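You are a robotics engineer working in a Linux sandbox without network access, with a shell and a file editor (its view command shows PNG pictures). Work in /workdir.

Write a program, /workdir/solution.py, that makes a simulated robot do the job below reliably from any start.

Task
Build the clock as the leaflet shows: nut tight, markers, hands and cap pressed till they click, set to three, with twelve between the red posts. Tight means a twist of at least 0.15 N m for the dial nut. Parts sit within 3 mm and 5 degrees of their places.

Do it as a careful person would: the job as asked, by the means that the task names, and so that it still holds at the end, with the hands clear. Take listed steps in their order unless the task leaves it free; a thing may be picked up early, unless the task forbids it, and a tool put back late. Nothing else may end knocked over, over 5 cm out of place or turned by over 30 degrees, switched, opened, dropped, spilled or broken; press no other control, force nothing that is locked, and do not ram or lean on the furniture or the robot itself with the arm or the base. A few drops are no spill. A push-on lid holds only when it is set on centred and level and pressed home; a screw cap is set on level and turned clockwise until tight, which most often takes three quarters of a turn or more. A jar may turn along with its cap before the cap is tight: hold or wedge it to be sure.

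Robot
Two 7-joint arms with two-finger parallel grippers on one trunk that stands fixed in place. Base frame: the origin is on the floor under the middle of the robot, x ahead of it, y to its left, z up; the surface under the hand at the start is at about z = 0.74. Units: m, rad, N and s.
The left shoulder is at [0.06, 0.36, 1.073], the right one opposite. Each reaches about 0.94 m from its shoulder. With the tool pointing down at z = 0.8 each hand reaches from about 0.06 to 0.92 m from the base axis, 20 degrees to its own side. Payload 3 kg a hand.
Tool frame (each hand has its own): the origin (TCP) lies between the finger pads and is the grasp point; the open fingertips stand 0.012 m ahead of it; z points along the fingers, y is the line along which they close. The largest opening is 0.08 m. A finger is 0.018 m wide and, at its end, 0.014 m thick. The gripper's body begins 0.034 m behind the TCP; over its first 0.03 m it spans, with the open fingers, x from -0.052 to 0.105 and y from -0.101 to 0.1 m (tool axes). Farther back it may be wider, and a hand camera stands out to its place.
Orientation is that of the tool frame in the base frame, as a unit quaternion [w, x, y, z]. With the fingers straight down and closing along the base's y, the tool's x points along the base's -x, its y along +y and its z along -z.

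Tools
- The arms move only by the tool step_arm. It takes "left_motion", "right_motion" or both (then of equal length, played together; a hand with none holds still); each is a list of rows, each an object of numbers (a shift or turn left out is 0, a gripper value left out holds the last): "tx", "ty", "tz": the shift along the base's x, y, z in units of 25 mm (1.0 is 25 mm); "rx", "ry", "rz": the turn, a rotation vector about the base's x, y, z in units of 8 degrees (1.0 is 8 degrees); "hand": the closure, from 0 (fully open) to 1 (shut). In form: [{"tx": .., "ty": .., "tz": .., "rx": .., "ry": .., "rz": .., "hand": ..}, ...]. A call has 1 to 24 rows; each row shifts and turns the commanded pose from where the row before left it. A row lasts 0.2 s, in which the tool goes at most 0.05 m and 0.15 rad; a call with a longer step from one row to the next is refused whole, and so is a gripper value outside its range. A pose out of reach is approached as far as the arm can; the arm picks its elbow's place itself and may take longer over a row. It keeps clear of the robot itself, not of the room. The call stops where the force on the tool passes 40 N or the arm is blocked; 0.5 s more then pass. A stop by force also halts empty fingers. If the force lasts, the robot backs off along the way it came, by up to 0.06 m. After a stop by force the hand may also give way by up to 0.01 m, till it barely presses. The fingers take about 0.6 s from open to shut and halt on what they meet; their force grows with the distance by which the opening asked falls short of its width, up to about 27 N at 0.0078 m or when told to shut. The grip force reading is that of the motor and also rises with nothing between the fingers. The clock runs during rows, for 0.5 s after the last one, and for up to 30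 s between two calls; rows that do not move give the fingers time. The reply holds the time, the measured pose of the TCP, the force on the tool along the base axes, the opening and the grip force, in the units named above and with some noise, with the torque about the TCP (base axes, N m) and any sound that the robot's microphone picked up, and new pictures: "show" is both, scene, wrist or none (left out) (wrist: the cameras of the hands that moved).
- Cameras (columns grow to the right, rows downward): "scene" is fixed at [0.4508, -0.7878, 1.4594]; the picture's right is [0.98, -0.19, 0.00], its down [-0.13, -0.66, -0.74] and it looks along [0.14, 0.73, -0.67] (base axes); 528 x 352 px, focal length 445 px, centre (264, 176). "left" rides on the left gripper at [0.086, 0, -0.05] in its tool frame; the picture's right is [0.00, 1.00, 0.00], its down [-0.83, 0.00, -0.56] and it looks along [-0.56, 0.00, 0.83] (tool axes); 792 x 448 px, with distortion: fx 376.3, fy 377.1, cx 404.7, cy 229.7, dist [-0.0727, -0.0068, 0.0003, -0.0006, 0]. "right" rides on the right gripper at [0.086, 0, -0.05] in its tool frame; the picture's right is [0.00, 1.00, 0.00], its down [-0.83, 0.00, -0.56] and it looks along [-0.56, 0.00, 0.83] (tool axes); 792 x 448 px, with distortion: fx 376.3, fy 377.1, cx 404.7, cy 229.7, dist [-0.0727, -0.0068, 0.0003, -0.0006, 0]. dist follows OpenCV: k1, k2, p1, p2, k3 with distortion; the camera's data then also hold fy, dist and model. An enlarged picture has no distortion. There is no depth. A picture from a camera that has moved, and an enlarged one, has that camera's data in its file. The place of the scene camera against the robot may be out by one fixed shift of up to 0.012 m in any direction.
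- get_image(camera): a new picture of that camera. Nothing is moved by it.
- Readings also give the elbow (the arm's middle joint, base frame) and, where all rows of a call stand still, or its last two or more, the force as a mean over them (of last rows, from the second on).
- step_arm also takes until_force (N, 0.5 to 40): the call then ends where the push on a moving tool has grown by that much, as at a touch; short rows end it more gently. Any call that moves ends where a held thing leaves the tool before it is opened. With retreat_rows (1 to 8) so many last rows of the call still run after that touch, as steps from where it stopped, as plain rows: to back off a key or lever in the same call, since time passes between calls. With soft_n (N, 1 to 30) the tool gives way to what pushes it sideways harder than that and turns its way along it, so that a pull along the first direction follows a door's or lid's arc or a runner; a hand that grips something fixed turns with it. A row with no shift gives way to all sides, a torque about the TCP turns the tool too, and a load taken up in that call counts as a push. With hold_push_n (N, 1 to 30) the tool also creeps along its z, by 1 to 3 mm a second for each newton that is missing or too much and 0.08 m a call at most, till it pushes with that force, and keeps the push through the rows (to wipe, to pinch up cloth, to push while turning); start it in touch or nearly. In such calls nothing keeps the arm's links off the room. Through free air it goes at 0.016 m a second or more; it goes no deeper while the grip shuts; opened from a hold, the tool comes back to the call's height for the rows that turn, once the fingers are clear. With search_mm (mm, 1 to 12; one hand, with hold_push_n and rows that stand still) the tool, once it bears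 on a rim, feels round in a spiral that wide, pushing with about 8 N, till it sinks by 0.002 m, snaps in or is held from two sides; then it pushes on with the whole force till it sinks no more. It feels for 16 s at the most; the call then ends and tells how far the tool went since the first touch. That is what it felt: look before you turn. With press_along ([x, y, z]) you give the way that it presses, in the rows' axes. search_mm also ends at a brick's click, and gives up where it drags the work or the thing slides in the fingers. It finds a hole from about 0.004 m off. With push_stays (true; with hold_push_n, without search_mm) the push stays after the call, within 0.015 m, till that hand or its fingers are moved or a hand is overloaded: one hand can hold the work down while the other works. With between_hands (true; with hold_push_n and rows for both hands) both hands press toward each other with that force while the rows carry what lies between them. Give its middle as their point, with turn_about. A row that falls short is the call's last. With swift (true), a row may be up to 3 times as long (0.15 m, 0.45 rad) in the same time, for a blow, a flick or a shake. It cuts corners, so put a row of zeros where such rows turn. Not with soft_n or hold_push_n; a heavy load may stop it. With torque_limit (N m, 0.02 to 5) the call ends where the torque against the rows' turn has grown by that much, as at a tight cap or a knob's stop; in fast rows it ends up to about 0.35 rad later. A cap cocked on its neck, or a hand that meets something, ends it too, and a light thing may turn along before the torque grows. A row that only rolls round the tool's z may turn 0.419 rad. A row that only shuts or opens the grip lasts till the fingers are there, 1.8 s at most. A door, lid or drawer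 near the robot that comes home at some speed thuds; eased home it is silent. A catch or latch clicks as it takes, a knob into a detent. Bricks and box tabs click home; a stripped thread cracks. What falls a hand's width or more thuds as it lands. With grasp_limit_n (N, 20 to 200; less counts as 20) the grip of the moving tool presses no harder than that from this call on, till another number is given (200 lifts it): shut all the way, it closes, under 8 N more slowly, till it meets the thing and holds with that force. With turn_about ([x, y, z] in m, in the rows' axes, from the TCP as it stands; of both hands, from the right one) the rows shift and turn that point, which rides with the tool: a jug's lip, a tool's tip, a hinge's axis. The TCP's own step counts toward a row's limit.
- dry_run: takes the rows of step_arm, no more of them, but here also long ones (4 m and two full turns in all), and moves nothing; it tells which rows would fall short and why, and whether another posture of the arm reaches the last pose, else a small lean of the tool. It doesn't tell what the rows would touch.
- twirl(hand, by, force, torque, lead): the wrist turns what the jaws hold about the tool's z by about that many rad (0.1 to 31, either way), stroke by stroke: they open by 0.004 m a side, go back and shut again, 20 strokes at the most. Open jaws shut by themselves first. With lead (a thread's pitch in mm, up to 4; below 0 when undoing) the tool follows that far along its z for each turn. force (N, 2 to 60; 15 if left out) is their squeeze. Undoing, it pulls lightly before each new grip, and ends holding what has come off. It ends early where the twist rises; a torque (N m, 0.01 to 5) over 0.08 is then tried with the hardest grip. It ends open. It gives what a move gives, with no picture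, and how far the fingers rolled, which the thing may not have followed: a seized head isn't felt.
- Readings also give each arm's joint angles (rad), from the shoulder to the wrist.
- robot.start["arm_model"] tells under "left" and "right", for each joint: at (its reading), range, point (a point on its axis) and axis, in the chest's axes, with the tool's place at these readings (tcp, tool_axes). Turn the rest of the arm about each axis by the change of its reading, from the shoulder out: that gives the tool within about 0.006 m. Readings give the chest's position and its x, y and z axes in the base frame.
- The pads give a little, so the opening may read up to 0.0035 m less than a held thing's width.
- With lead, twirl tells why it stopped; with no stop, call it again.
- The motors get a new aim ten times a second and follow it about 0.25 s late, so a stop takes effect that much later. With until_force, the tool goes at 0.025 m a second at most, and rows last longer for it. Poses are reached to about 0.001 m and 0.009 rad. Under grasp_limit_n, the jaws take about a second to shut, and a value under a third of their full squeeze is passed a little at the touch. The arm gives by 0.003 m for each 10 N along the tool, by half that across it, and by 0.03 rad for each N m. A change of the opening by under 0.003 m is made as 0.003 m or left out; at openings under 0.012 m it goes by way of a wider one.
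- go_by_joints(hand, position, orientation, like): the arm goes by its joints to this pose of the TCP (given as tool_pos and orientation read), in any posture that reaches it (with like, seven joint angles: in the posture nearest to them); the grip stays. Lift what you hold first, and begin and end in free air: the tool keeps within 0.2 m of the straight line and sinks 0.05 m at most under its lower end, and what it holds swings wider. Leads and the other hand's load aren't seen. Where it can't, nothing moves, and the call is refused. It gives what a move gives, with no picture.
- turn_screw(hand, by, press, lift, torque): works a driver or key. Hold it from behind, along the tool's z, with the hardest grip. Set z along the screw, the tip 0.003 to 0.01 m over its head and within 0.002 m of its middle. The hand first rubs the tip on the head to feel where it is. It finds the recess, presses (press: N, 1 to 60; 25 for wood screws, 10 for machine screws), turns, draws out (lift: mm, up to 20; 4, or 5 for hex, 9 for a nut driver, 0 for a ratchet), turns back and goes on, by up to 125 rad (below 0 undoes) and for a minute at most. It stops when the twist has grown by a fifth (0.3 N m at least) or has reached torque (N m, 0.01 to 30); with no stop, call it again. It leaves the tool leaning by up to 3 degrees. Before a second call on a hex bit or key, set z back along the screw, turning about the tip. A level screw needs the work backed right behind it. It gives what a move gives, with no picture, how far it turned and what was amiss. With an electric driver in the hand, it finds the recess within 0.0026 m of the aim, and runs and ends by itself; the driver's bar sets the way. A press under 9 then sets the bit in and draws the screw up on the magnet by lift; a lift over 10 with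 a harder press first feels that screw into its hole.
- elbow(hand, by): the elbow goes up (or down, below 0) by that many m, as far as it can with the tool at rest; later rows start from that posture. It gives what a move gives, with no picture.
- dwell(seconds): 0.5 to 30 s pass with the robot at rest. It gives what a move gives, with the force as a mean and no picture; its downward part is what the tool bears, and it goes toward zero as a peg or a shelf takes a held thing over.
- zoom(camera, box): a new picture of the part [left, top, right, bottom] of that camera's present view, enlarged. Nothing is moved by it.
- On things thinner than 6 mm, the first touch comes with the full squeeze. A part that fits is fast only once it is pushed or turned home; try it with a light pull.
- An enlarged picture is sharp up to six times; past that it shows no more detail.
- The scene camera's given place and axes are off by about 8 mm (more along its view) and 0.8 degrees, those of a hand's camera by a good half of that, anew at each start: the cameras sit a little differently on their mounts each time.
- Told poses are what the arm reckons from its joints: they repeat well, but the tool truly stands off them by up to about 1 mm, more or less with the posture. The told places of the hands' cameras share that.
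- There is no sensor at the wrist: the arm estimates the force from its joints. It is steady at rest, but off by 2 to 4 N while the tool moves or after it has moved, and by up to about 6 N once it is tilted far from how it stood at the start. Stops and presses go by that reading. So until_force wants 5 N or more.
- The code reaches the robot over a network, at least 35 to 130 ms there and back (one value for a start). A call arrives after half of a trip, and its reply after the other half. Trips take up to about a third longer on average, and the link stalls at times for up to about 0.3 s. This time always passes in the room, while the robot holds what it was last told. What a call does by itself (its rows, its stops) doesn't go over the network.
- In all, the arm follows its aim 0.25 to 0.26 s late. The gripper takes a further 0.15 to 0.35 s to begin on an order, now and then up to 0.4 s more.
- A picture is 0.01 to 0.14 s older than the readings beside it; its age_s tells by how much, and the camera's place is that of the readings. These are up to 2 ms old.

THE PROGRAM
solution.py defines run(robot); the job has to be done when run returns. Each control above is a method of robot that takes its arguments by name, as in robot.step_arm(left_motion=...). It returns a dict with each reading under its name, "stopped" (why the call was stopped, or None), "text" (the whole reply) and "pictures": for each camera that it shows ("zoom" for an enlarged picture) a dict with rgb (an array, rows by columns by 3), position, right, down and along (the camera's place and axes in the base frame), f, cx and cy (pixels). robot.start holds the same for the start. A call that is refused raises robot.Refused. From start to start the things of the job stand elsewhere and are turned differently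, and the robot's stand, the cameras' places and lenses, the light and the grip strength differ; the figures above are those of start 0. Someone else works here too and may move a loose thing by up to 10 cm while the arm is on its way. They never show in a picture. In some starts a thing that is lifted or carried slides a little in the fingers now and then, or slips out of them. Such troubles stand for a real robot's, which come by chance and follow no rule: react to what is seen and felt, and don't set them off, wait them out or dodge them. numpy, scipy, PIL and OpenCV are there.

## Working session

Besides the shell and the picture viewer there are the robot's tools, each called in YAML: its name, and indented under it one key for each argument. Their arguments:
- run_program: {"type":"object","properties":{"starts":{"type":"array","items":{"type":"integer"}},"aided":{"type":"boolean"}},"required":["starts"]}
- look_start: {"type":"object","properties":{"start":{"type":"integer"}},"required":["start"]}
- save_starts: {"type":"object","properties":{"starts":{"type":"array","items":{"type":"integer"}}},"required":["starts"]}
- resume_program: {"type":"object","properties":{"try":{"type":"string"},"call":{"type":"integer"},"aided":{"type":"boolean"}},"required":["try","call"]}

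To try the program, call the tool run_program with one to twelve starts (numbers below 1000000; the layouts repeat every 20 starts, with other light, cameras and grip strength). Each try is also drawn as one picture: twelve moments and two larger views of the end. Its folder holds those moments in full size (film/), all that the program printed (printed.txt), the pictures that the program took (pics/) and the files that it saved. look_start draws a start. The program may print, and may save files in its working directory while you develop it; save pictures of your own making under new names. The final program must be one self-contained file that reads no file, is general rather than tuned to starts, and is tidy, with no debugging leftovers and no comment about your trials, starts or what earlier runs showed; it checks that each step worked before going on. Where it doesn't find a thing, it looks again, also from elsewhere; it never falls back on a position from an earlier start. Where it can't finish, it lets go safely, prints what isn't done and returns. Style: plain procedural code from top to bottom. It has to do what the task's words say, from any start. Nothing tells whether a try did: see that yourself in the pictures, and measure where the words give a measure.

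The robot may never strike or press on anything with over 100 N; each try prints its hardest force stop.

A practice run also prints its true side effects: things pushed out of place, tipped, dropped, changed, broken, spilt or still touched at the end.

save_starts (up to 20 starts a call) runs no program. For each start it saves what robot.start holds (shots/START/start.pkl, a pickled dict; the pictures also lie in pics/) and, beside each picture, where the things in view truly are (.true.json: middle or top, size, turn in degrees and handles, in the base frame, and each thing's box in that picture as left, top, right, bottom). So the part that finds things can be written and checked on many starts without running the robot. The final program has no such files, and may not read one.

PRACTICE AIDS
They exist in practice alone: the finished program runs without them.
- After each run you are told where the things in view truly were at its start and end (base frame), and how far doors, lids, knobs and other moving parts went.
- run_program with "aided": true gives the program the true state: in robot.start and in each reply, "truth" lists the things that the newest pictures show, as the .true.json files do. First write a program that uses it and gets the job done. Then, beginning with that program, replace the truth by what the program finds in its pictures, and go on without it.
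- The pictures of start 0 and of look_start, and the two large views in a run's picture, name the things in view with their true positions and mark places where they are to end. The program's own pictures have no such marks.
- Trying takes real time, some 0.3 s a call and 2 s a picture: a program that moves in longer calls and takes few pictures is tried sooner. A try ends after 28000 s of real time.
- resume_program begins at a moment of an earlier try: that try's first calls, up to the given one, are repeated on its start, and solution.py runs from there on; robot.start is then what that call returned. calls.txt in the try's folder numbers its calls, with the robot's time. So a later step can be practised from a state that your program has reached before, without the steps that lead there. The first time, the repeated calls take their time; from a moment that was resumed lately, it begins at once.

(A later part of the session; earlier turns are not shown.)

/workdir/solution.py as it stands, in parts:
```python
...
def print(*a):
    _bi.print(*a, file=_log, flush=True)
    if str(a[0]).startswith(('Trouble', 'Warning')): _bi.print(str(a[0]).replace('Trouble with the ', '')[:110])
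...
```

View /workdir/tmp/a.png

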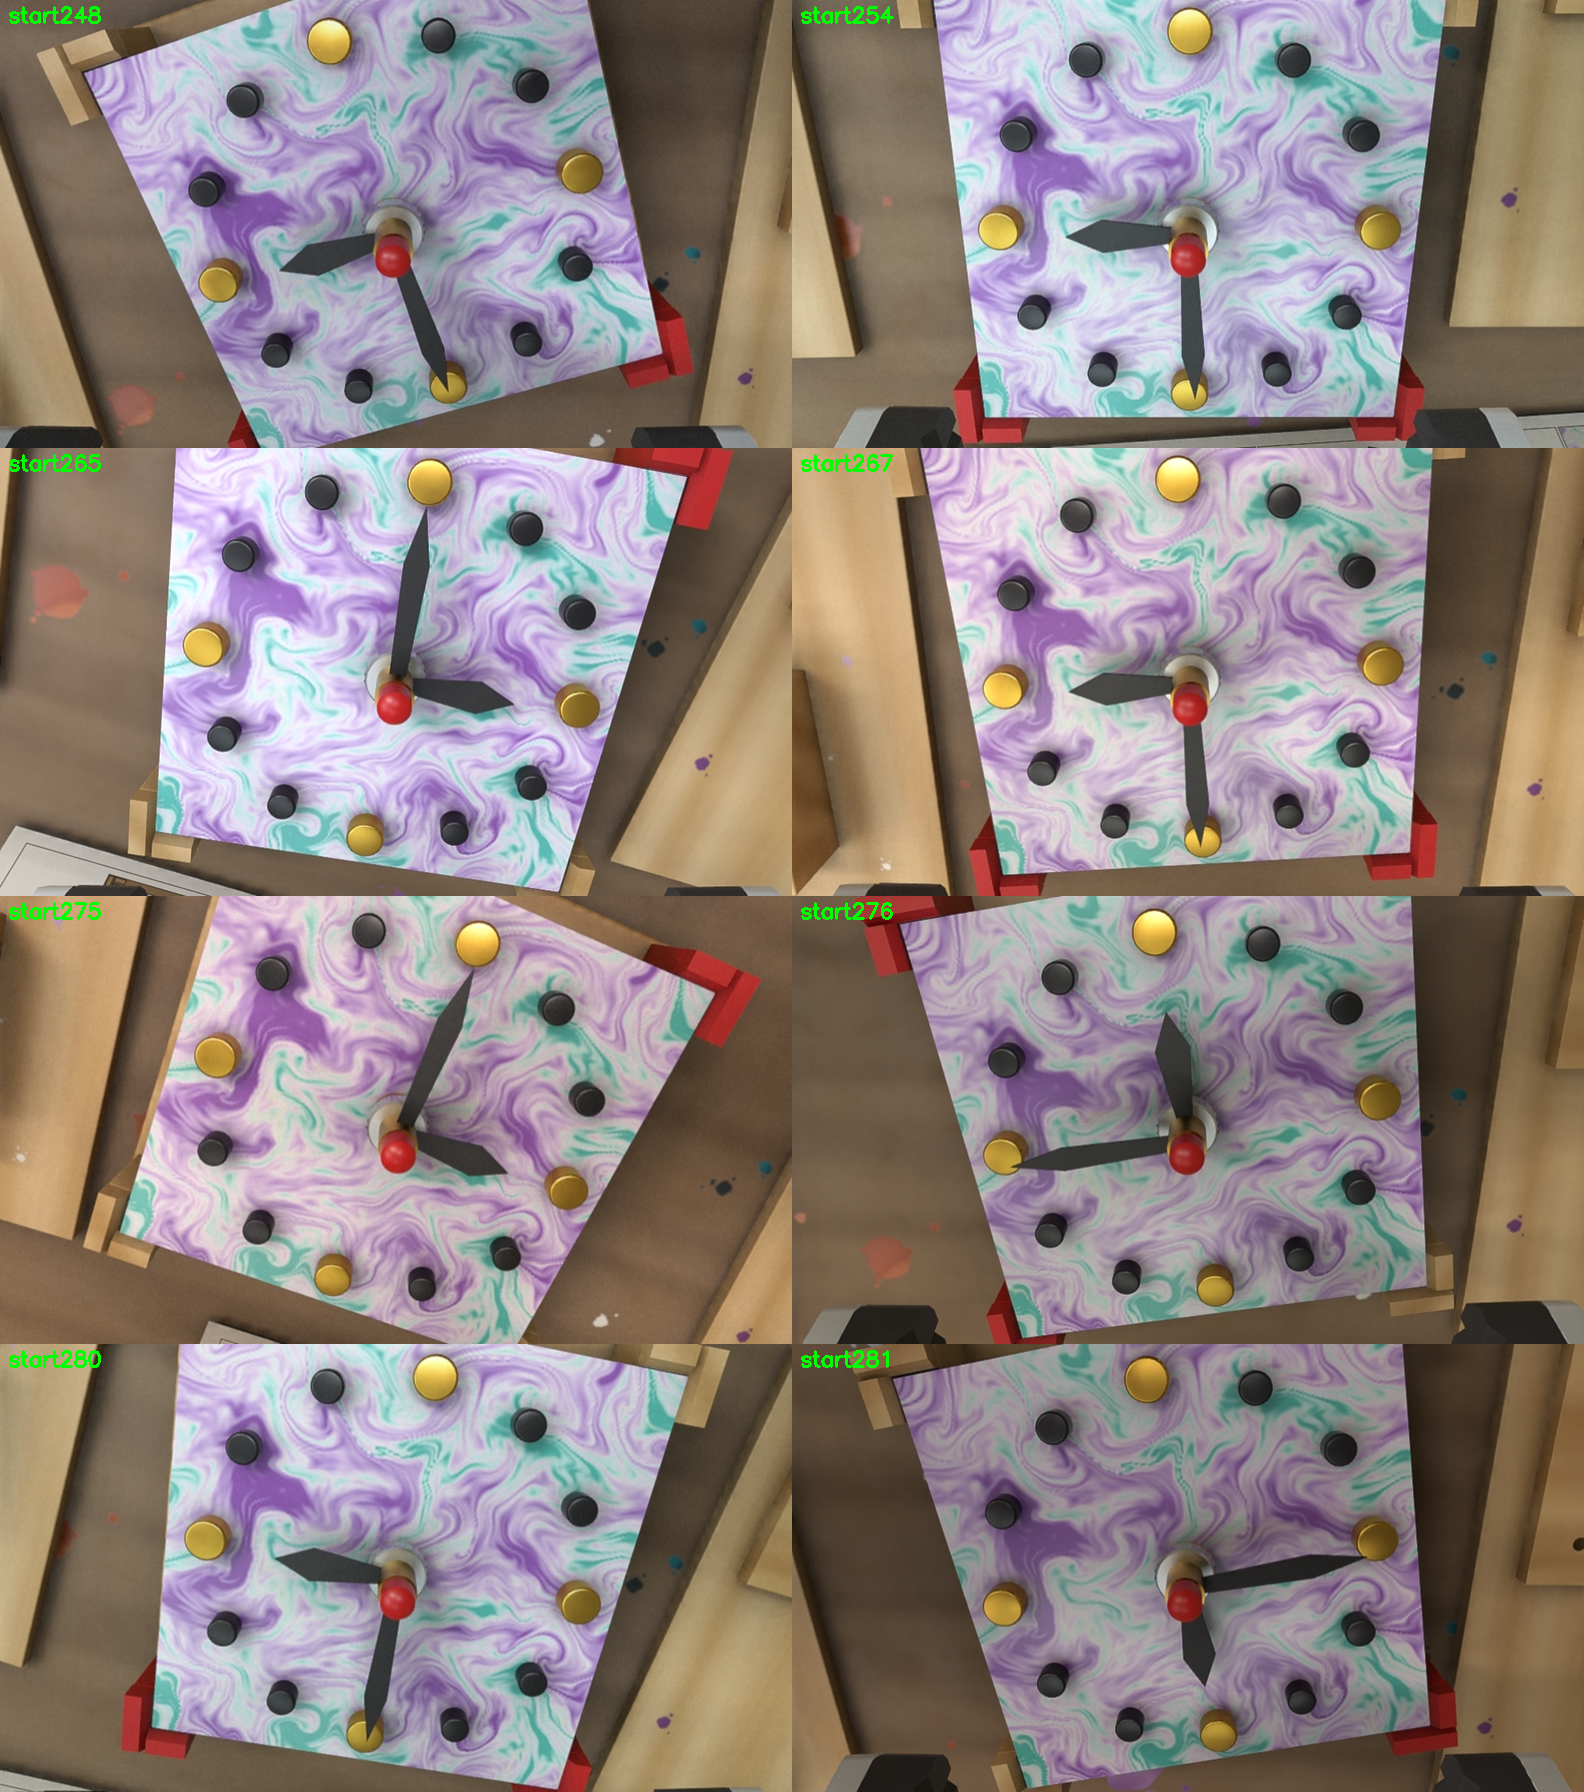

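```bash
cd /workdir; grep -h -o -E "(step_arm [0-9]+\{'hand'|step_arm [0-9]+ \{'hold_push|step_arm [0-9]+ \{'until|step_arm [0-9]+  |twirl|go_by_joints).*passed its limit at [0-9]+ N" runs/*/log.txt | sed -E "s/^(step_arm [0-9]+\{'hand'|step_arm [0-9]+ \{'hold_push|step_arm [0-9]+ \{'until|step_arm [0-9]+  |twirl|go_by_joints).*at ([0-9]+) N/\1 \2/; s/step_arm [0-9]+//" | sort | uniq -c; ls runs/*/log.txt | wc -l; sed -n '/#744/,/#760/p' runs/082_start281/log.txt | cut -c1-170
```

```text
      5    40
     13  {'hold_push 40
     18 {'hand' 40
      1 {'hand' 45
119
  #744 t1200 step_arm 2  l [502.4  53.3 879.6] F[-1. -1.  0.] w17.3 
  #745 t1201 step_arm 5  l [435.8 209.7 880.3] F[ 1. -2. -1.] w17.3 
   part small marker [436.77 210.92 764.77] 0.95 True
  #748 t1204 step_arm 3  l [436.7 210.  798.3] F[-2. -2.  0.] w17.3 
   part small marker [437.07 210.84 765.37] 0.95 True
  #751 t1206 step_arm 1  l [435.3 211.1 784. ] F[-1. -1. -1.] w17.3 
  #752 t1208 step_arm 7 {'until_force': 6.0} l [435.2 210.2 771.3] F[-0. -2.  1.] w17.3 
  #753 t1209 step_arm 1{'hand': 1.0}  l [435.5 211.  772.5] F[-0. -2.  2.] w14.4  stopped in row 1 (left hand): the force on the tool passed its limit at 45 N (the readin
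  #754 t1210 step_arm 1{'hand': 1.0}  l [435.2 211.1 771.4] F[-1. -1.  1.] w10.8 
   grip [-0.17  0.01  4.32] 0 False
  #755 t1211 step_arm 3  l [435.5 211.  781.5] F[ 0. -1. -1.] w10.8 
  #756 t1213 step_arm 3  l [436.  211.5 879. ] F[ 0. -2. -1.] w10.8 
  #757 t1216 step_arm 14  l [420.1 -60.3 880.9] F[-0.  0. -0.] w10.8 
  #758 t1217 step_arm 1  l [420.2 -60.4 872.5] F[-1.  0. -1.] w10.8 
   dial [ 1.23 -0.8   0.21] 0.99
  #761 t1220 step_arm 3  l [421.4 -61.1 827.5] F[0. 0. 2.] w10.8 
   held 0.03 [-0.15  0.32  4.32] 0.0 0.57
   SLID? [0.   0.42 0.03] 0 0.58
   SLID? [-0.31  0.45  0.06] 3 1.0
   hole 4 [-0.19 -0.16  0.03] 0.79
  #764 t1222 step_arm 2  l [420.3 -62.  820.3] F[-1.  1.  2.] w10.8 
  #765 t1224 step_arm 7 {'until_force': 6.0} l [420.6 -62.1 814. ] F[ 0. -2.  1.] w10.8  stopped in row 7 (left hand): the force on the tool changed by as much as was ask
   down [-0.22 -0.17  1.34]
  #766 t1226 step_arm 8 {'hold_push_n': 20, 'press_along': [0, 0, -1]} l [421.2 -62.6 812.8] F[-5.  3. 19.] w10.8 
   pushed False
  #767 t1228 step_arm 1{'hand': 0.74}  l [421.1 -62.8 812.9] F[-0. -2.  1.] w20.9 
  #768 t1229 step_arm 2  l [420.8 -61.6 834.2] F[-3. -1. -1.] w20.9 
  #769 t1230 step_arm 1  l [421.4 -61.7 861.6] F[-1. -3. -2.] w20.9 
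   dial [-0.05 -0.35 -0.05] 0.93
   sits [ 0.15 -0.05  0.9 ] 0.71 0.95
  #773 t1233 step_arm 1{'hand': 1.0}  l [421.3 -61.8 861.4] F[-0. -3. -2.] w0.0 
  #774 t1234 step_arm 1  l [422.1 -62.2 839.7] F[-1. -1.  0.] w0.0 
  #775 t1238 step_arm 20 {'until_force': 6.0} l [422.1 -62.3 822.7] F[-0. -1.  0.] w0.0  stopped in row 20 (left hand): the force on the tool changed by as much as was as
  #776 t1241 step_arm 8 {'hold_push_n': 28, 'press_along': [0, 0, -1]} l [422.1 -62.6 821.3] F[-8.  8. 28.] w0.0 heard: snap 
   top press [ 0.14 -0.7   1.04] True
  #777 t1242 step_arm 2  l [422.3 -62.  838.6] F[ 1. -2. -1.] w0.0 
== step 17 small marker 7 call 778 real 743 elbow y 0.34
  #779 t1244 step_arm 1{'hand': 0.7749999999999999}  l [422.2 -62.1 838.7] F[ 1. -2. -1.] w18.0 
  #780 t1245 step_arm 2  l [421.6 -62.8 880.4] F[-1. -1. -2.] w18.0 
  #781 t1248 step_arm 10  l [438.6 301.8 880. ] F[-0. -3.  0.] w18.0 
   part small marker [438.76 302.98 764.45] 0.93 True
  #784 t1250 step_arm 3  l [439.3 303.5 798.9] F[-0. -1.  2.] w18.0 
   part small marker [439.02 302.88 765.4 ] 0.95 True
  #787 t1253 step_arm 1  l [437.9 303.6 784.2] F[0. 1. 1.] w18.0 
  #788 t1255 step_arm 7 {'until_force': 6.0} l [437.9 303.4 771.8] F[ 0. -1.  2.] w18.0 
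  #789 t1256 step_arm 1{'hand': 1.0}  l [437.9 303.4 771.8] F[ 0. -0.  2.] w10.3 
   grip [0.62 0.01 4.65] 0 False
  #790 t1257 step_arm 3  l [437.1 303.6 781.1] F[ 0. -1. -1.] w10.3 
  #791 t1258 step_arm 3  l [437.1 303.  880.4] F[ 0. -1. -2.] w10.3 
  #792 t1262 step_arm 14  l [433.1  41.8 880.3] F[-0. -0. -1.] w10.3 
  #793 t1262 step_arm 1  l [433.2  40.5 873. ] F[-2.  0.  1.] w10.3 
   dial [-0.77 -0.1  -0.03] 0.97
  #796 t1265 step_arm 3  l [432.4  41.  827.6] F[-1. -2. -1.] w10.3 
   held -0.32 [0.42 0.2  4.66] 0.0 0.9
   hole 1 [ 0.02 -0.23  0.02] 0.79
  #799 t1267 step_arm 2  l [432.4  41.1 820.6] F[-0. -2.  2.] w10.3 
  #800 t1269 step_arm 7 {'until_force': 6.0} l [432.   40.7 814. ] F[-0. -2.  1.] w10.3  stopped in row 7 (left hand): the force on the tool changed by as much as was ask
   down [0.22 0.25 1.1 ]
  #801 t1272 step_arm 8 {'hold_push_n': 20, 'press_along': [0, 0, -1]} l [431.8  40.2 812.5] F[-6.  1. 20.] w10.6 heard: snap 
   pushed True
  #802 t1274 step_arm 1{'hand': 0.7424999999999999}  l [431.8  40.3 812.5] F[ 0. -2.  0.] w20.6 
  #803 t1275 step_arm 2  l [432.2  40.7 834.3] F[ 0. -1. -1.] w20.6 
== step 18 small marker 8 call 804 real 762 elbow y 0.36
  #805 t1278 step_arm 1{'hand': 0.7749999999999999}  l [432.   40.6 834. ] F[ 0. -1. -2.] w17.5 
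  #806 t1278 step_arm 2  l [431.6  40.7 879.2] F[-2. -1.  0.] w17.5 
  #807 t1280 step_arm 4  l [433.9 164.1 880.5] F[ 0. -2. -1.] w17.5 
  #808 t1282 go_by_joints 0 [ 0.48  0.    0.01  2.66  0.01  0.48 -0.31] l [434.2 163.6 880.3] F[-1. -1.  1.] w17.5 
   part small marker [436.03 163.82 764.5 ] 0.95 True
  #811 t1285 step_arm 3  l [436.1 164.  798.2] F[-2. -0.  0.] w17.5 
   part small marker [435.86 163.89 765.69] 0.95 True
  #814 t1287 step_arm 1  l [434.5 165.1 784.1] F[-1.  0.  2.] w17.5 
  #815 t1289 step_arm 7 {'until_force': 6.0} l [435.1 165.  771.8] F[-0. -1.  1.] w17.5 
  #816 t1290 step_arm 1{'hand': 1.0}  l [435.1 164.9 771.9] F[-0. -0.  1.] w10.8 
   grip [0.26 0.01 4.7 ] -45 False
  #817 t1291 step_arm 3  l [434.9 164.8 781.3] F[ 0. -1. -1.] w10.8 
  #818 t1292 step_arm 3  l [435.1 165.4 880.7] F[-1. -0. -2.] w10.8 
  #819 t1295 step_arm 8  l [409.5   9.8 879.4] F[-1.  1.  1.] w10.8 
  #820 t1297 go_by_joints 0 [ 0.73  0.17  0.05  2.42 -0.02  0.56  0.8 ] l [409.3  10.2 880.4] F[-1. -1.  0.] w10.8 
  #821 t1298 step_arm 1  l [409.3  10.2 872.2] F[0. 0. 1.] w10.8 
   dial [ 0.37 -0.14 -0.1 ] 0.97
  #824 t1300 step_arm 3  l [410.6   9.9 827.6] F[0. 1. 1.] w10.8 
   held 0.24 [0.4  0.37 4.7 ] 0.0 0.71
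   hole 2 [-0.05  0.12  0.01] 0.79
  #827 t1302 step_arm 2  l [410.3  10.  820.2] F[-0.  1.  1.] w10.8 
  #828 t1304 step_arm 7 {'until_force': 6.0} l [410.4  10.  817.3] F[-0.  1.  0.] w10.8  stopped in row 4 (left hand): the force on the tool changed by as much as was ask
   down [0.28 0.26 4.47]
  #829 t1310 step_arm 8 {'hold_push_n': 8, 'press_along': [0, 0, -1], 'search_mm': 2.5} l [407.5   8.7 813.9] F[-1. -0.  2.] w10.8 the left tool went since the first touc
   down [-2.62 -1.04  1.07]
   down [-2.62 -1.04  1.07]
  #830 t1312 step_arm 8 {'hold_push_n': 20, 'press_along': [0, 0, -1]} l [407.4   8.5 812.5] F[-6.  5. 21.] w10.8 heard: snap 
   pushed True
  #831 t1314 step_arm 1{'hand': 0.74}  l [407.3   8.7 812.5] F[-1. -1.  1.] w20.9 
  #832 t1315 step_arm 2  l [407.5   9.1 834. ] F[ 1. -1.  1.] w20.9 
== step 19 hour hand call 833 real 788 elbow y 0.32
  #834 t1318 step_arm 2  l [406.9   9.2 880.2] F[-0. -1.  1.] w20.9 
  #835 t1320 go_by_joints 0 [-0.02 -0.38  0.04  2.14  0.01  1.38  0.01] l [ 500.2  350.5 1200. ] F[-1. -3.  0.] w20.9 
  #836 t1322 step_arm 6  r [ 509.8 -300.  1079.9] F[-0. -1.  1.] w79.9 
  #842 t1326 step_arm 1{'hand': 0.75}  r [ 510.  -300.1 1079.8] F[-0. -1.  0.] w19.7 
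  #843 t1328 step_arm 6  r [ 408.1 -339.4  880. ] F[1. 0. 1.] w19.7 
  #844 t1330 go_by_joints 0 [ 0.03 -0.19  0.03  2.89  0.02  0.44  1.56] r [ 407.7 -339.5  880.1] F[ 2. -1. -1.] w19.7 
   part hour hand [ 407.8  -339.21  757.97] 0.93 True
  #847 t1333 step_arm 3  r [ 407.6 -339.4  792.7] F[-0.  2.  1.] w19.7 
   part hour hand [ 408.31 -339.03  757.84] 0.88 True
  #850 t1335 step_arm 1  r [ 408.4 -339.8  774.7] F[1. 0. 2.] w19.7 
  #851 t1337 step_arm 6 {'until_force': 6.0} r [ 408.4 -340.   762.3] F[-0. -0.  0.] w19.7 
  #852 t1338 step_arm 1{'hand': 1.0}  r [ 408.4 -340.   762.3] F[-0. -0.  0.] w13.2 
   grip [0.45 0.   4.98] -87 False
  #853 t1340 step_arm 3  r [ 408.3 -340.2  772. ] F[ 0.  0. -0.] w13.2 
  #854 t1341 step_arm 3  r [ 408.  -339.5  879.2] F[ 0.  2. -1.] w13.2 
  #855 t1345 step_arm 17  r [467.9  -8.2 879.6] F[-0. -0. -0.] w13.2 
  #856 t1348 go_by_joints 0 [ 0.7   0.27  0.02  2.26 -0.01  0.61 -0.31] r [466.9  -9.1 879.8] F[-0. -0. -0.] w13.2 
  #857 t1349 step_arm 2  r [466.9  -9.1 859.3] F[1. 0. 1.] w13.2 
   dial [-2.35 -0.35  0.76] 0.94
   held -0.69 [0.04 0.36 4.98] -0.2 0.81
  #861 t1353 step_arm 7  r [474.   -3.9 859. ] F[-1. -1.  2.] w13.2 
   held -0.7 [0.04 0.33 4.98] -0.2 0.82
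   shaft [ 0.28 -0.1  -0.42] 0.75 0.52
  #864 t1355 step_arm 2  r [475.1 -16.5 849.3] F[-0.  1.  1.] w13.2 
  #865 t1359 step_arm 17 {'until_force': 6.0} r [475.7 -16.3 826.7] F[-0.  0.  5.] w13.2 
   down [-0.32  0.3  -0.01]
  #866 t1361 step_arm 1{'hand': 0.71}  r [475.6 -16.3 826.8] F[-0. -1.  1.] w23.0 
  #867 t1362 step_arm 2  r [475.8 -16.7 854. ] F[-1. -0. -1.] w23.0 
  #868 t1363 step_arm 1  r [475.8 -17.2 880.5] F[-0. -0. -1.] w23.0 
  #869 t1364 step_arm 3  r [455.9 -17.5 972.7] F[-1. -1. -0.] w23.0 
  #870 t1365 step_arm 1{'hand': 0.0}  r [456.3 -17.5 973.1] F[-0. -1. -1.] w79.9 
   dial [-0.04  0.22  0.15] 0.99
   blade -0.9 droop -0.0 1.0 0.99
  #873 t1368 step_arm 1{'hand': 0.925}  r [456.2 -17.5 973.1] F[-0. -1. -1.] w5.5 
  #874 t1370 step_arm 4  r [475.  -15.5 881.1] F[ 1.  1. -0.] w5.5 
  #875 t1371 step_arm 1  r [476.3 -15.9 853.6] F[ 1.  1. -1.] w5.5 
  #876 t1375 step_arm 20 {'until_force': 6.0} r [476.1 -16.2 834.3] F[-1. -1.  1.] w5.5  stopped in row 19 (right hand): the force on the tool changed by as much as was a
  #877 t1378 step_arm 8 {'hold_push_n': 30, 'press_along': [0, 0, -1]} r [476.5 -16.3 833. ] F[-8. -9. 30.] w5.5 heard: snap 
   top press [ 0.63 -0.24 -0.73] True
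  #878 t1378 step_arm 2  r [476.1 -16.  849.6] F[ 1.  0. -1.] w5.5 
== step 20 minute hand call 879 real 821 elbow y 0.36
  #880 t1381 step_arm 1{'hand': 0.75}  l [ 500.3  350.2 1200.2] F[-2. -2. -0.] w20.9 
  #881 t1382 step_arm 1  r [475.9 -16.1 879.3] F[-0. -1. -0.] w5.5 
  #882 t1386 step_arm 12  r [ 360.3 -439.3 1050.7] F[-0.  0. -1.] w5.5 
  #883 t1389 go_by_joints 0 [-0.32 -0.76  0.06  2.8   0.05  1.09 -0.3 ] r [ 360.  -439.7 1050.3] F[0. 1. 0.] w5.5 
  #884 t1391 step_arm 9  l [617.2 257.6 879.5] F[-2. -1. -1.] w20.9 
  #885 t1394 go_by_joints 0 [ 0.22  0.34 -0.04  2.16  0.02  0.64  1.71] l [617.2 257.7 879.8] F[-1. -1.  0.] w20.9 
   part minute hand [617.08 260.71 756.72] 0.87 True
  #888 t1397 step_arm 3  l [617.4 260.6 790.9] F[-3.  0.  0.] w20.9 
   part minute hand [617.23 260.54 756.72] 0.86 True
  #891 t1399 step_arm 1  l [617.5 260.5 774.6] F[-1. -0.  2.] w20.9 
  #892 t1401 step_arm 7 {'until_force': 6.0} l [617.  260.7 762.1] F[-0. -1.  2.] w20.9 
  #893 t1402 step_arm 1{'hand': 1.0}  l [616.9 260.7 762.1] F[-0. -1.  2.] w13.2 
   grip [ 0.35 -0.01  5.18] 88 False
  #894 t1404 step_arm 3  l [617.1 260.9 771.9] F[-1. -1. -2.] w13.2 
  #895 t1405 step_arm 3  l [617.  260.7 879.6] F[-1.  1.  0.] w13.2 
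  #896 t1409 step_arm 16  l [485.8 -23.9 880.1] F[-0.  1.  0.] w13.2 
  #897 t1414 go_by_joints 0 [ 0.7   0.35  0.04  2.13 -0.02  0.66 -1.51] l [485.3 -24.4 879.9] F[-0. -1.  1.] w13.2 
  #898 t1415 step_arm 2  l [485.4 -24.2 859.5] F[-1. -1. -0.] w13.2 
   dial [-0.68 -0.12 -0.67] 0.96
   held -0.18 [0.24 0.38 5.16] 0.5 0.94
  #902 t1419 step_arm 7  l [488.2 -13.3 859.3] F[ 0. -2. -1.] w13.2 
   held -0.17 [0.25 0.34 5.15] 0.5 0.94
   shaft [ 0.66  0.16 -0.34] 0.84 0.76
  #905 t1421 step_arm 2  l [475.4 -16.9 850.6] F[-1. -1. -2.] w13.2 
  #906 t1424 step_arm 12 {'until_force': 6.0} l [476.  -16.1 835.2] F[-1.  1.  0.] w13.2  stopped in row 12 (left hand): the force on the tool changed by as much as was a
   down [ 0.43  0.22 -0.28]
  #907 t1425 step_arm 1{'hand': 0.71}  l [476.  -16.1 835.2] F[-1.  1.  0.] w23.0 
  #908 t1426 step_arm 2  l [475.8 -16.  865.3] F[-1. -1. -2.] w23.0 
  #909 t1427 step_arm 1  l [475.4 -16.  879.2] F[-1. -1. -0.] w23.0 
  #910 t1428 step_arm 3  l [476.   -2.5 962. ] F[ 0. -1.  0.] w23.0 
  #911 t1430 step_arm 1{'hand': 0.0}  l [476.   -2.7 961.9] F[-1. -0. -1.] w79.9 
   dial [-0.76  0.1  -0.38] 0.98
   blade -0.1 droop 8.6 0.94 0.95
  #914 t1433 step_arm 1{'hand': 0.925}  l [476.   -2.7 961.9] F[-1. -0. -1.] w5.8 
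  #915 t1434 step_arm 3  l [475.3 -16.2 881.4] F[ 0. -1.  2.] w5.8 
  #916 t1437 go_by_joints 0 [ 0.74  0.32 -0.01  2.19 -0.    0.63  0.74] l [475.2 -15.5 880.1] F[-1.  0. -2.] w5.8 
  #917 t1438 step_arm 1  l [475.5 -16.1 862.9] F[ 1. -0.  1.] w5.8 
  #918 t1442 step_arm 20 {'until_force': 6.0} l [475.4 -16.  843.5] F[ 0. -0.  3.] w5.8  stopped in row 18 (left hand): the force on the tool changed by as much as was as
  #919 t1444 step_arm 8 {'hold_push_n': 30, 'press_along': [0, 0, -1]} l [475.5 -16.4 842.3] F[-9.  6. 29.] w6.0 heard: snap 
   top press [ 0.4  -0.47 -0.03] True
  #920 t1446 step_arm 2  l [475.3 -15.9 859.2] F[ 0. -1. -2.] w5.8 
== step 21 cap call 921 real 854 elbow y 0.36
  #922 t1448 step_arm 1{'hand': 0.7749999999999999}  l [475.2 -15.6 859.3] F[ 0. -1. -2.] w17.8 
  #923 t1449 step_arm 1  l [475.1 -15.3 880.2] F[ 2.  0. -2.] w17.8 
  #924 t1451 step_arm 5  l [545.2 144.3 880.6] F[-0. -2.  0.] w17.8 
  #925 t1454 go_by_joints 0 [ 0.36  0.25  0.06  2.29 -0.03  0.59 -0.88] l [545.  145.  880.2] F[-2. -1.  2.] w17.8 
   part cap [545.89 145.15 754.94] 0.93 True
  #928 t1456 step_arm 3  l [546.4 145.2 789.8] F[-3. -2.  2.] w17.8 
   part cap [546.07 144.56 755.37] 0.95 True
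  #931 t1458 step_arm 1  l [545.6 146.2 774.4] F[-1. -1.  2.] w17.8 
  #932 t1460 step_arm 7 {'until_force': 6.0} l [545.3 146.7 761.4] F[-2. -2.  3.] w17.8 
  #933 t1461 step_arm 1{'hand': 1.0}  l [545.3 146.7 761.4] F[-2. -2.  2.] w10.8 
   grip [-0.58  0.    4.32] -75 False
  #934 t1463 step_arm 3  l [545.7 146.6 771.8] F[-0. -1. -0.] w10.8 
  #935 t1464 step_arm 3  l [545.6 146.8 879.9] F[-0. -3. -0.] w10.8 
  #936 t1466 step_arm 9  l [474.4 -15.4 879.1] F[-1.  2.  0.] w10.8 
  #937 t1467 step_arm 2  l [474.5 -15.2 859.6] F[ 0. -1.  0.] w10.8 
   dial [1.37 0.3  0.09] 0.96
   held 0.57 [-0.24 -0.07  4.33] 0.0 0.54
  #941 t1471 step_arm 7  l [475.9 -15.1 859.6] F[-3. -1. -2.] w10.8 
   held 0.59 [-0.23 -0.01  4.33] 0.0 0.64
   shaft [-0.76  0.45 -0.32] 0.57 0.76
  #944 t1473 step_arm 1  l [475.1 -15.3 849.6] F[-1. -0. -0.] w10.8 
  #945 t1475 step_arm 6 {'until_force': 6.0} l [475.8 -15.6 843.4] F[ 0. -1.  2.] w10.8  stopped in row 6 (left hand): the force on the tool changed by as much as was ask
   down [ 0.33 -0.44 -0.26]
  #946 t1477 step_arm 8 {'hold_push_n': 20, 'press_along': [0, 0, -1]} l [475.9 -15.9 842.3] F[-3.  1. 20.] w10.8 heard: snap 
   pushed True
  #947 t1479 step_arm 1{'hand': 0.74}  l [475.7 -15.5 842.3] F[ 1. -1.  1.] w20.6 
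  #948 t1480 step_arm 2  l [474.8 -14.6 863.9] F[-1. -1. -1.] w20.6 
== step 22 last look at the clock call 949 real 876 elbow y 0.30
  #950 t1482 step_arm 1  l [475.7 -15.1 879.6] F[-1. -2. -1.] w20.6 
  #951 t1483 step_arm 3  l [462.8 -12.5 961.3] F[ 0. -0. -1.] w20.6 
  #952 t1485 step_arm 1{'hand': 0.0}  l [462.9 -12.9 961.2] F[ 0. -0. -0.] w79.7 
   dial [ 0.28 -0.18 -0.1 ] 0.97
   final lar 0.85
   final sma 0.95
   final sma 0.91
   final lar 0.93
   final sma 0.94
   final sma 0.94
   final lar 0.93
   final sma 0.96
   final sma 0.96
   final lar 0.92
   final sma 0.97
   final sma 0.95
   final cap 0.81
   blade -1.3 droop 2.5 0.98 0.94
The hour hand is 1.3 degrees off 3.
   blade 0.6 droop -0.2 0.81 0.95
The minute hand is 0.6 degrees off 12.
  #956 t1490 go_by_joints 0 [ 0.02 -0.38  0.    2.14  0.    1.39  0.02] l [ 500.2  349.9 1199.9] F[-1. -1.  0.] w79.7 
== step 23 end call 957
```

```bash
cd /workdir && cp tmp/final_v3.py solution.py && cmp tmp/final_v3.py solution.py && wc -l solution.py && python3 -c "import ast;ast.parse(open('solution.py').read());print('ok')" && grep -nE "open\(|pickle|truth|imwrite|np\.save|np\.load" solution.py | head; ls | head -50
```

```text
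2456 solution.py
ok
__pycache__
dev
dev_ctx10
dev_ctx11
dev_ctx12
dev_ctx13a
dev_ctx13b
dev_ctx2
dev_ctx4
dev_ctx6
dev_ctx7
dev_ctx8
dev_ctx9
pics
runs
shots
solution.py
start0
tmp
```

```bash
cd /workdir && sed -n 1,80p solution.py && cat dev/last.py && cat dev/r.sh
```

```text
"""Builds the clock in the leaflet's order: movement, rubber washer, panel, brass washer, nut, markers, hands, cap."""
from functools import partial
from itertools import dropwhile, islice, permutations
from types import SimpleNamespace

import cv2
import numpy as np
from scipy.ndimage import gaussian_filter1d, maximum_filter
from scipy.optimize import least_squares
from scipy.spatial.transform import Rotation

MM = 0.001
DEG = np.pi / 180
UP = np.array([0.0, 0.0, 1.0])
HANDS = ("left", "right")

# The robot. A tool pose is (x, y, z, yaw, lean about x, lean about y); yaw 0 has the camera toward the robot.
SIDE = {"left": 1, "right": -1}
TOOL_DOWN = np.diag([-1.0, 1.0, -1.0])
FULL_OPENING, LEAST_OPENING = 80 * MM, 0.6 * MM  # under the least, nothing is between the jaws
FINGERTIP = 12 * MM
HAND_POINTS = MM * np.array(  # in the tool's frame: its body, the box on its back, the camera and the wrist
    [(x, y, -34) for x in (-20, 0, 20) for y in np.linspace(-101, 101, 15)]
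    + [(x, y, z) for x in (-52, -36) for y in (-30, 0, 30) for z in (-45, -65, -85)]
    + [(x, y, -46) for x in (72, 88, 105) for y in (-14, 14)]
    + [(x, y, z) for x in (-50, 50) for y in (-40, 0, 40) for z in (-105, -135, -165)])
TABLE_Z = 0.74
WORK_AREA = ((0.2, -0.75), (0.95, 0.6))  # the corners of the area in which things are looked for

# The kit. Heights are above the table unless a name says otherwise.
BOARD = 9 * MM
CASE_HALF, CASE_HEIGHT = 27.5 * MM, 16.5 * MM
SHAFT = ((4 * MM, 36.8 * MM), (2.35 * MM, 46 * MM), (1.35 * MM, 60 * MM))  # radius, top above the case's foot
HANGER = (46.5 * MM, 8.5 * MM, 2 * MM)  # reach from the shaft, half width, height above the case's foot
POCKET_FLOOR, POCKET_TOP, SEAT, GUIDE_TOP = 34.5 * MM, 39.6 * MM, 54 * MM, 63.5 * MM
POST, BASE_HALF, BASE_TOP = (74.2 * MM, 101 * MM), 102.5 * MM, 20 * MM
PANEL_HALF, PANEL_THICKNESS, PANEL_ON_BLOCK = 90 * MM, 6 * MM, 55 * MM
HOLE_CIRCLE = 73 * MM
CLOCK_STEPS = MM * np.array([(103, 64), (82, 70), (67, 86), (14, 100)])  # half widths and heights that enclose the clock
NUT_PITCH, NUT_TWIST = 1 * MM, 0.24  # the twist in N m, with a margin over the 0.15 asked for
HOLE_RADIUS = {"large marker": 3.85 * MM, "small marker": 2.62 * MM, "shaft": 4.5 * MM}
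SEATS = {"rubber washer": CASE_HEIGHT, "brass washer": 26.3 * MM, "dial nut": 28.3 * MM,  # above the case's foot
         "hour hand": 39.6 * MM, "minute hand": 48.2 * MM, "cap": 56.2 * MM}
HOURS = {"hour hand": 3, "minute hand": 12}
UNDER = {"hour hand": "dial nut", "minute hand": "hour hand", "cap": "minute hand"}


def round_part(radius, height, top, grip, tint, bore=0.0, bevel=0.0, dome=0.0, pin=(0, 0), blade=()):
    """Sizes in millimetres. top is the height of its top where it is laid out, grip how far the fingertips reach below that."""
    return SimpleNamespace(radius=radius * MM, height=height * MM, top=top * MM, grip=grip * MM, tint=tint,
                           bore=bore * MM, bevel=bevel * MM, dome=dome * MM, pin_radius=pin[0] * MM,
                           pin=pin[1] * MM, blade=np.array(blade) * MM)


PARTS = {
    "rubber washer": round_part(13, 4, 20, 4.5, "dark", bore=4.4),
    "brass washer": round_part(11, 2, 18, 3.2, "gold", bore=4.4),
    "dial nut": round_part(11.4, 9, 18, 7.8, "grey", bore=4.3, bevel=0.75),
    "large marker": round_part(8, 9, 28, 7.8, "gold", bevel=0.8, pin=(3.7, 5)),
    "small marker": round_part(6, 9, 28, 7.8, "dark", bevel=0.8, pin=(2.45, 5)),
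    "hour hand": round_part(7, 8, 17, 6.8, "gold", bore=2.6, blade=((12, 3.8), (32.2, 6.5), (45.3, 0.3))),
    "minute hand": round_part(7, 8, 17, 6.8, "gold", bore=1.6, blade=((12, 3), (46, 4.5), (64.8, 0.3))),
    "cap": round_part(6, 9, 18, 7.5, "red", dome=3),
}

W = SimpleNamespace()  # the robot and what is known so far


class Trouble(Exception):
    """A step did not go as planned."""


# ---------------------------------------------------------------- frames

def frame(position=(0, 0, 0), rotation=np.eye(3)):
    result = np.eye(4)
    result[:3, :3], result[:3, 3] = rotation, position
    return result


import sys,glob,cv2,numpy as np
ims=[]
for pat in sys.argv[1:]:
  for d in sorted(glob.glob(f'/workdir/runs/{pat}')):
    f=sorted(glob.glob(d+'/pics/*_zoom.png'),key=lambda s:int(s.split('/')[-1].split('_')[0]))[-1]
    im=cv2.resize(cv2.imread(f),(792,448),interpolation=cv2.INTER_AREA)
    ims.append(cv2.putText(im,d[-8:],(8,22),0,.7,(0,255,0),2))
while len(ims)%2: ims.append(0*ims[0])
cv2.imwrite('/workdir/tmp/a.png',np.vstack([np.hstack(ims[i:i+2]) for i in range(0,len(ims),2)]))
#!/bin/bash
# r.sh NNN : one line per run of a batch
for d in /workdir/runs/$1_*; do f=$d/log.txt
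echo "$(basename $d): last $(grep '^== step' $f | tail -1 | cut -d' ' -f3) snaps $(grep -o snap $f | wc -l) pops $(grep -c 'pop' $f) 40N $(grep -c 'at 40 N' $f) top $(grep -c 'top press' $f) blades $(grep '   blade' $f | awk '{printf "%s ", $2}') minfinal $(grep '   final' $f | awk '{print $3}' | sort -n | head -1) twist $(grep '   twist' $f | awk '{printf "%s/%s ", $2,$3}')"
done
```

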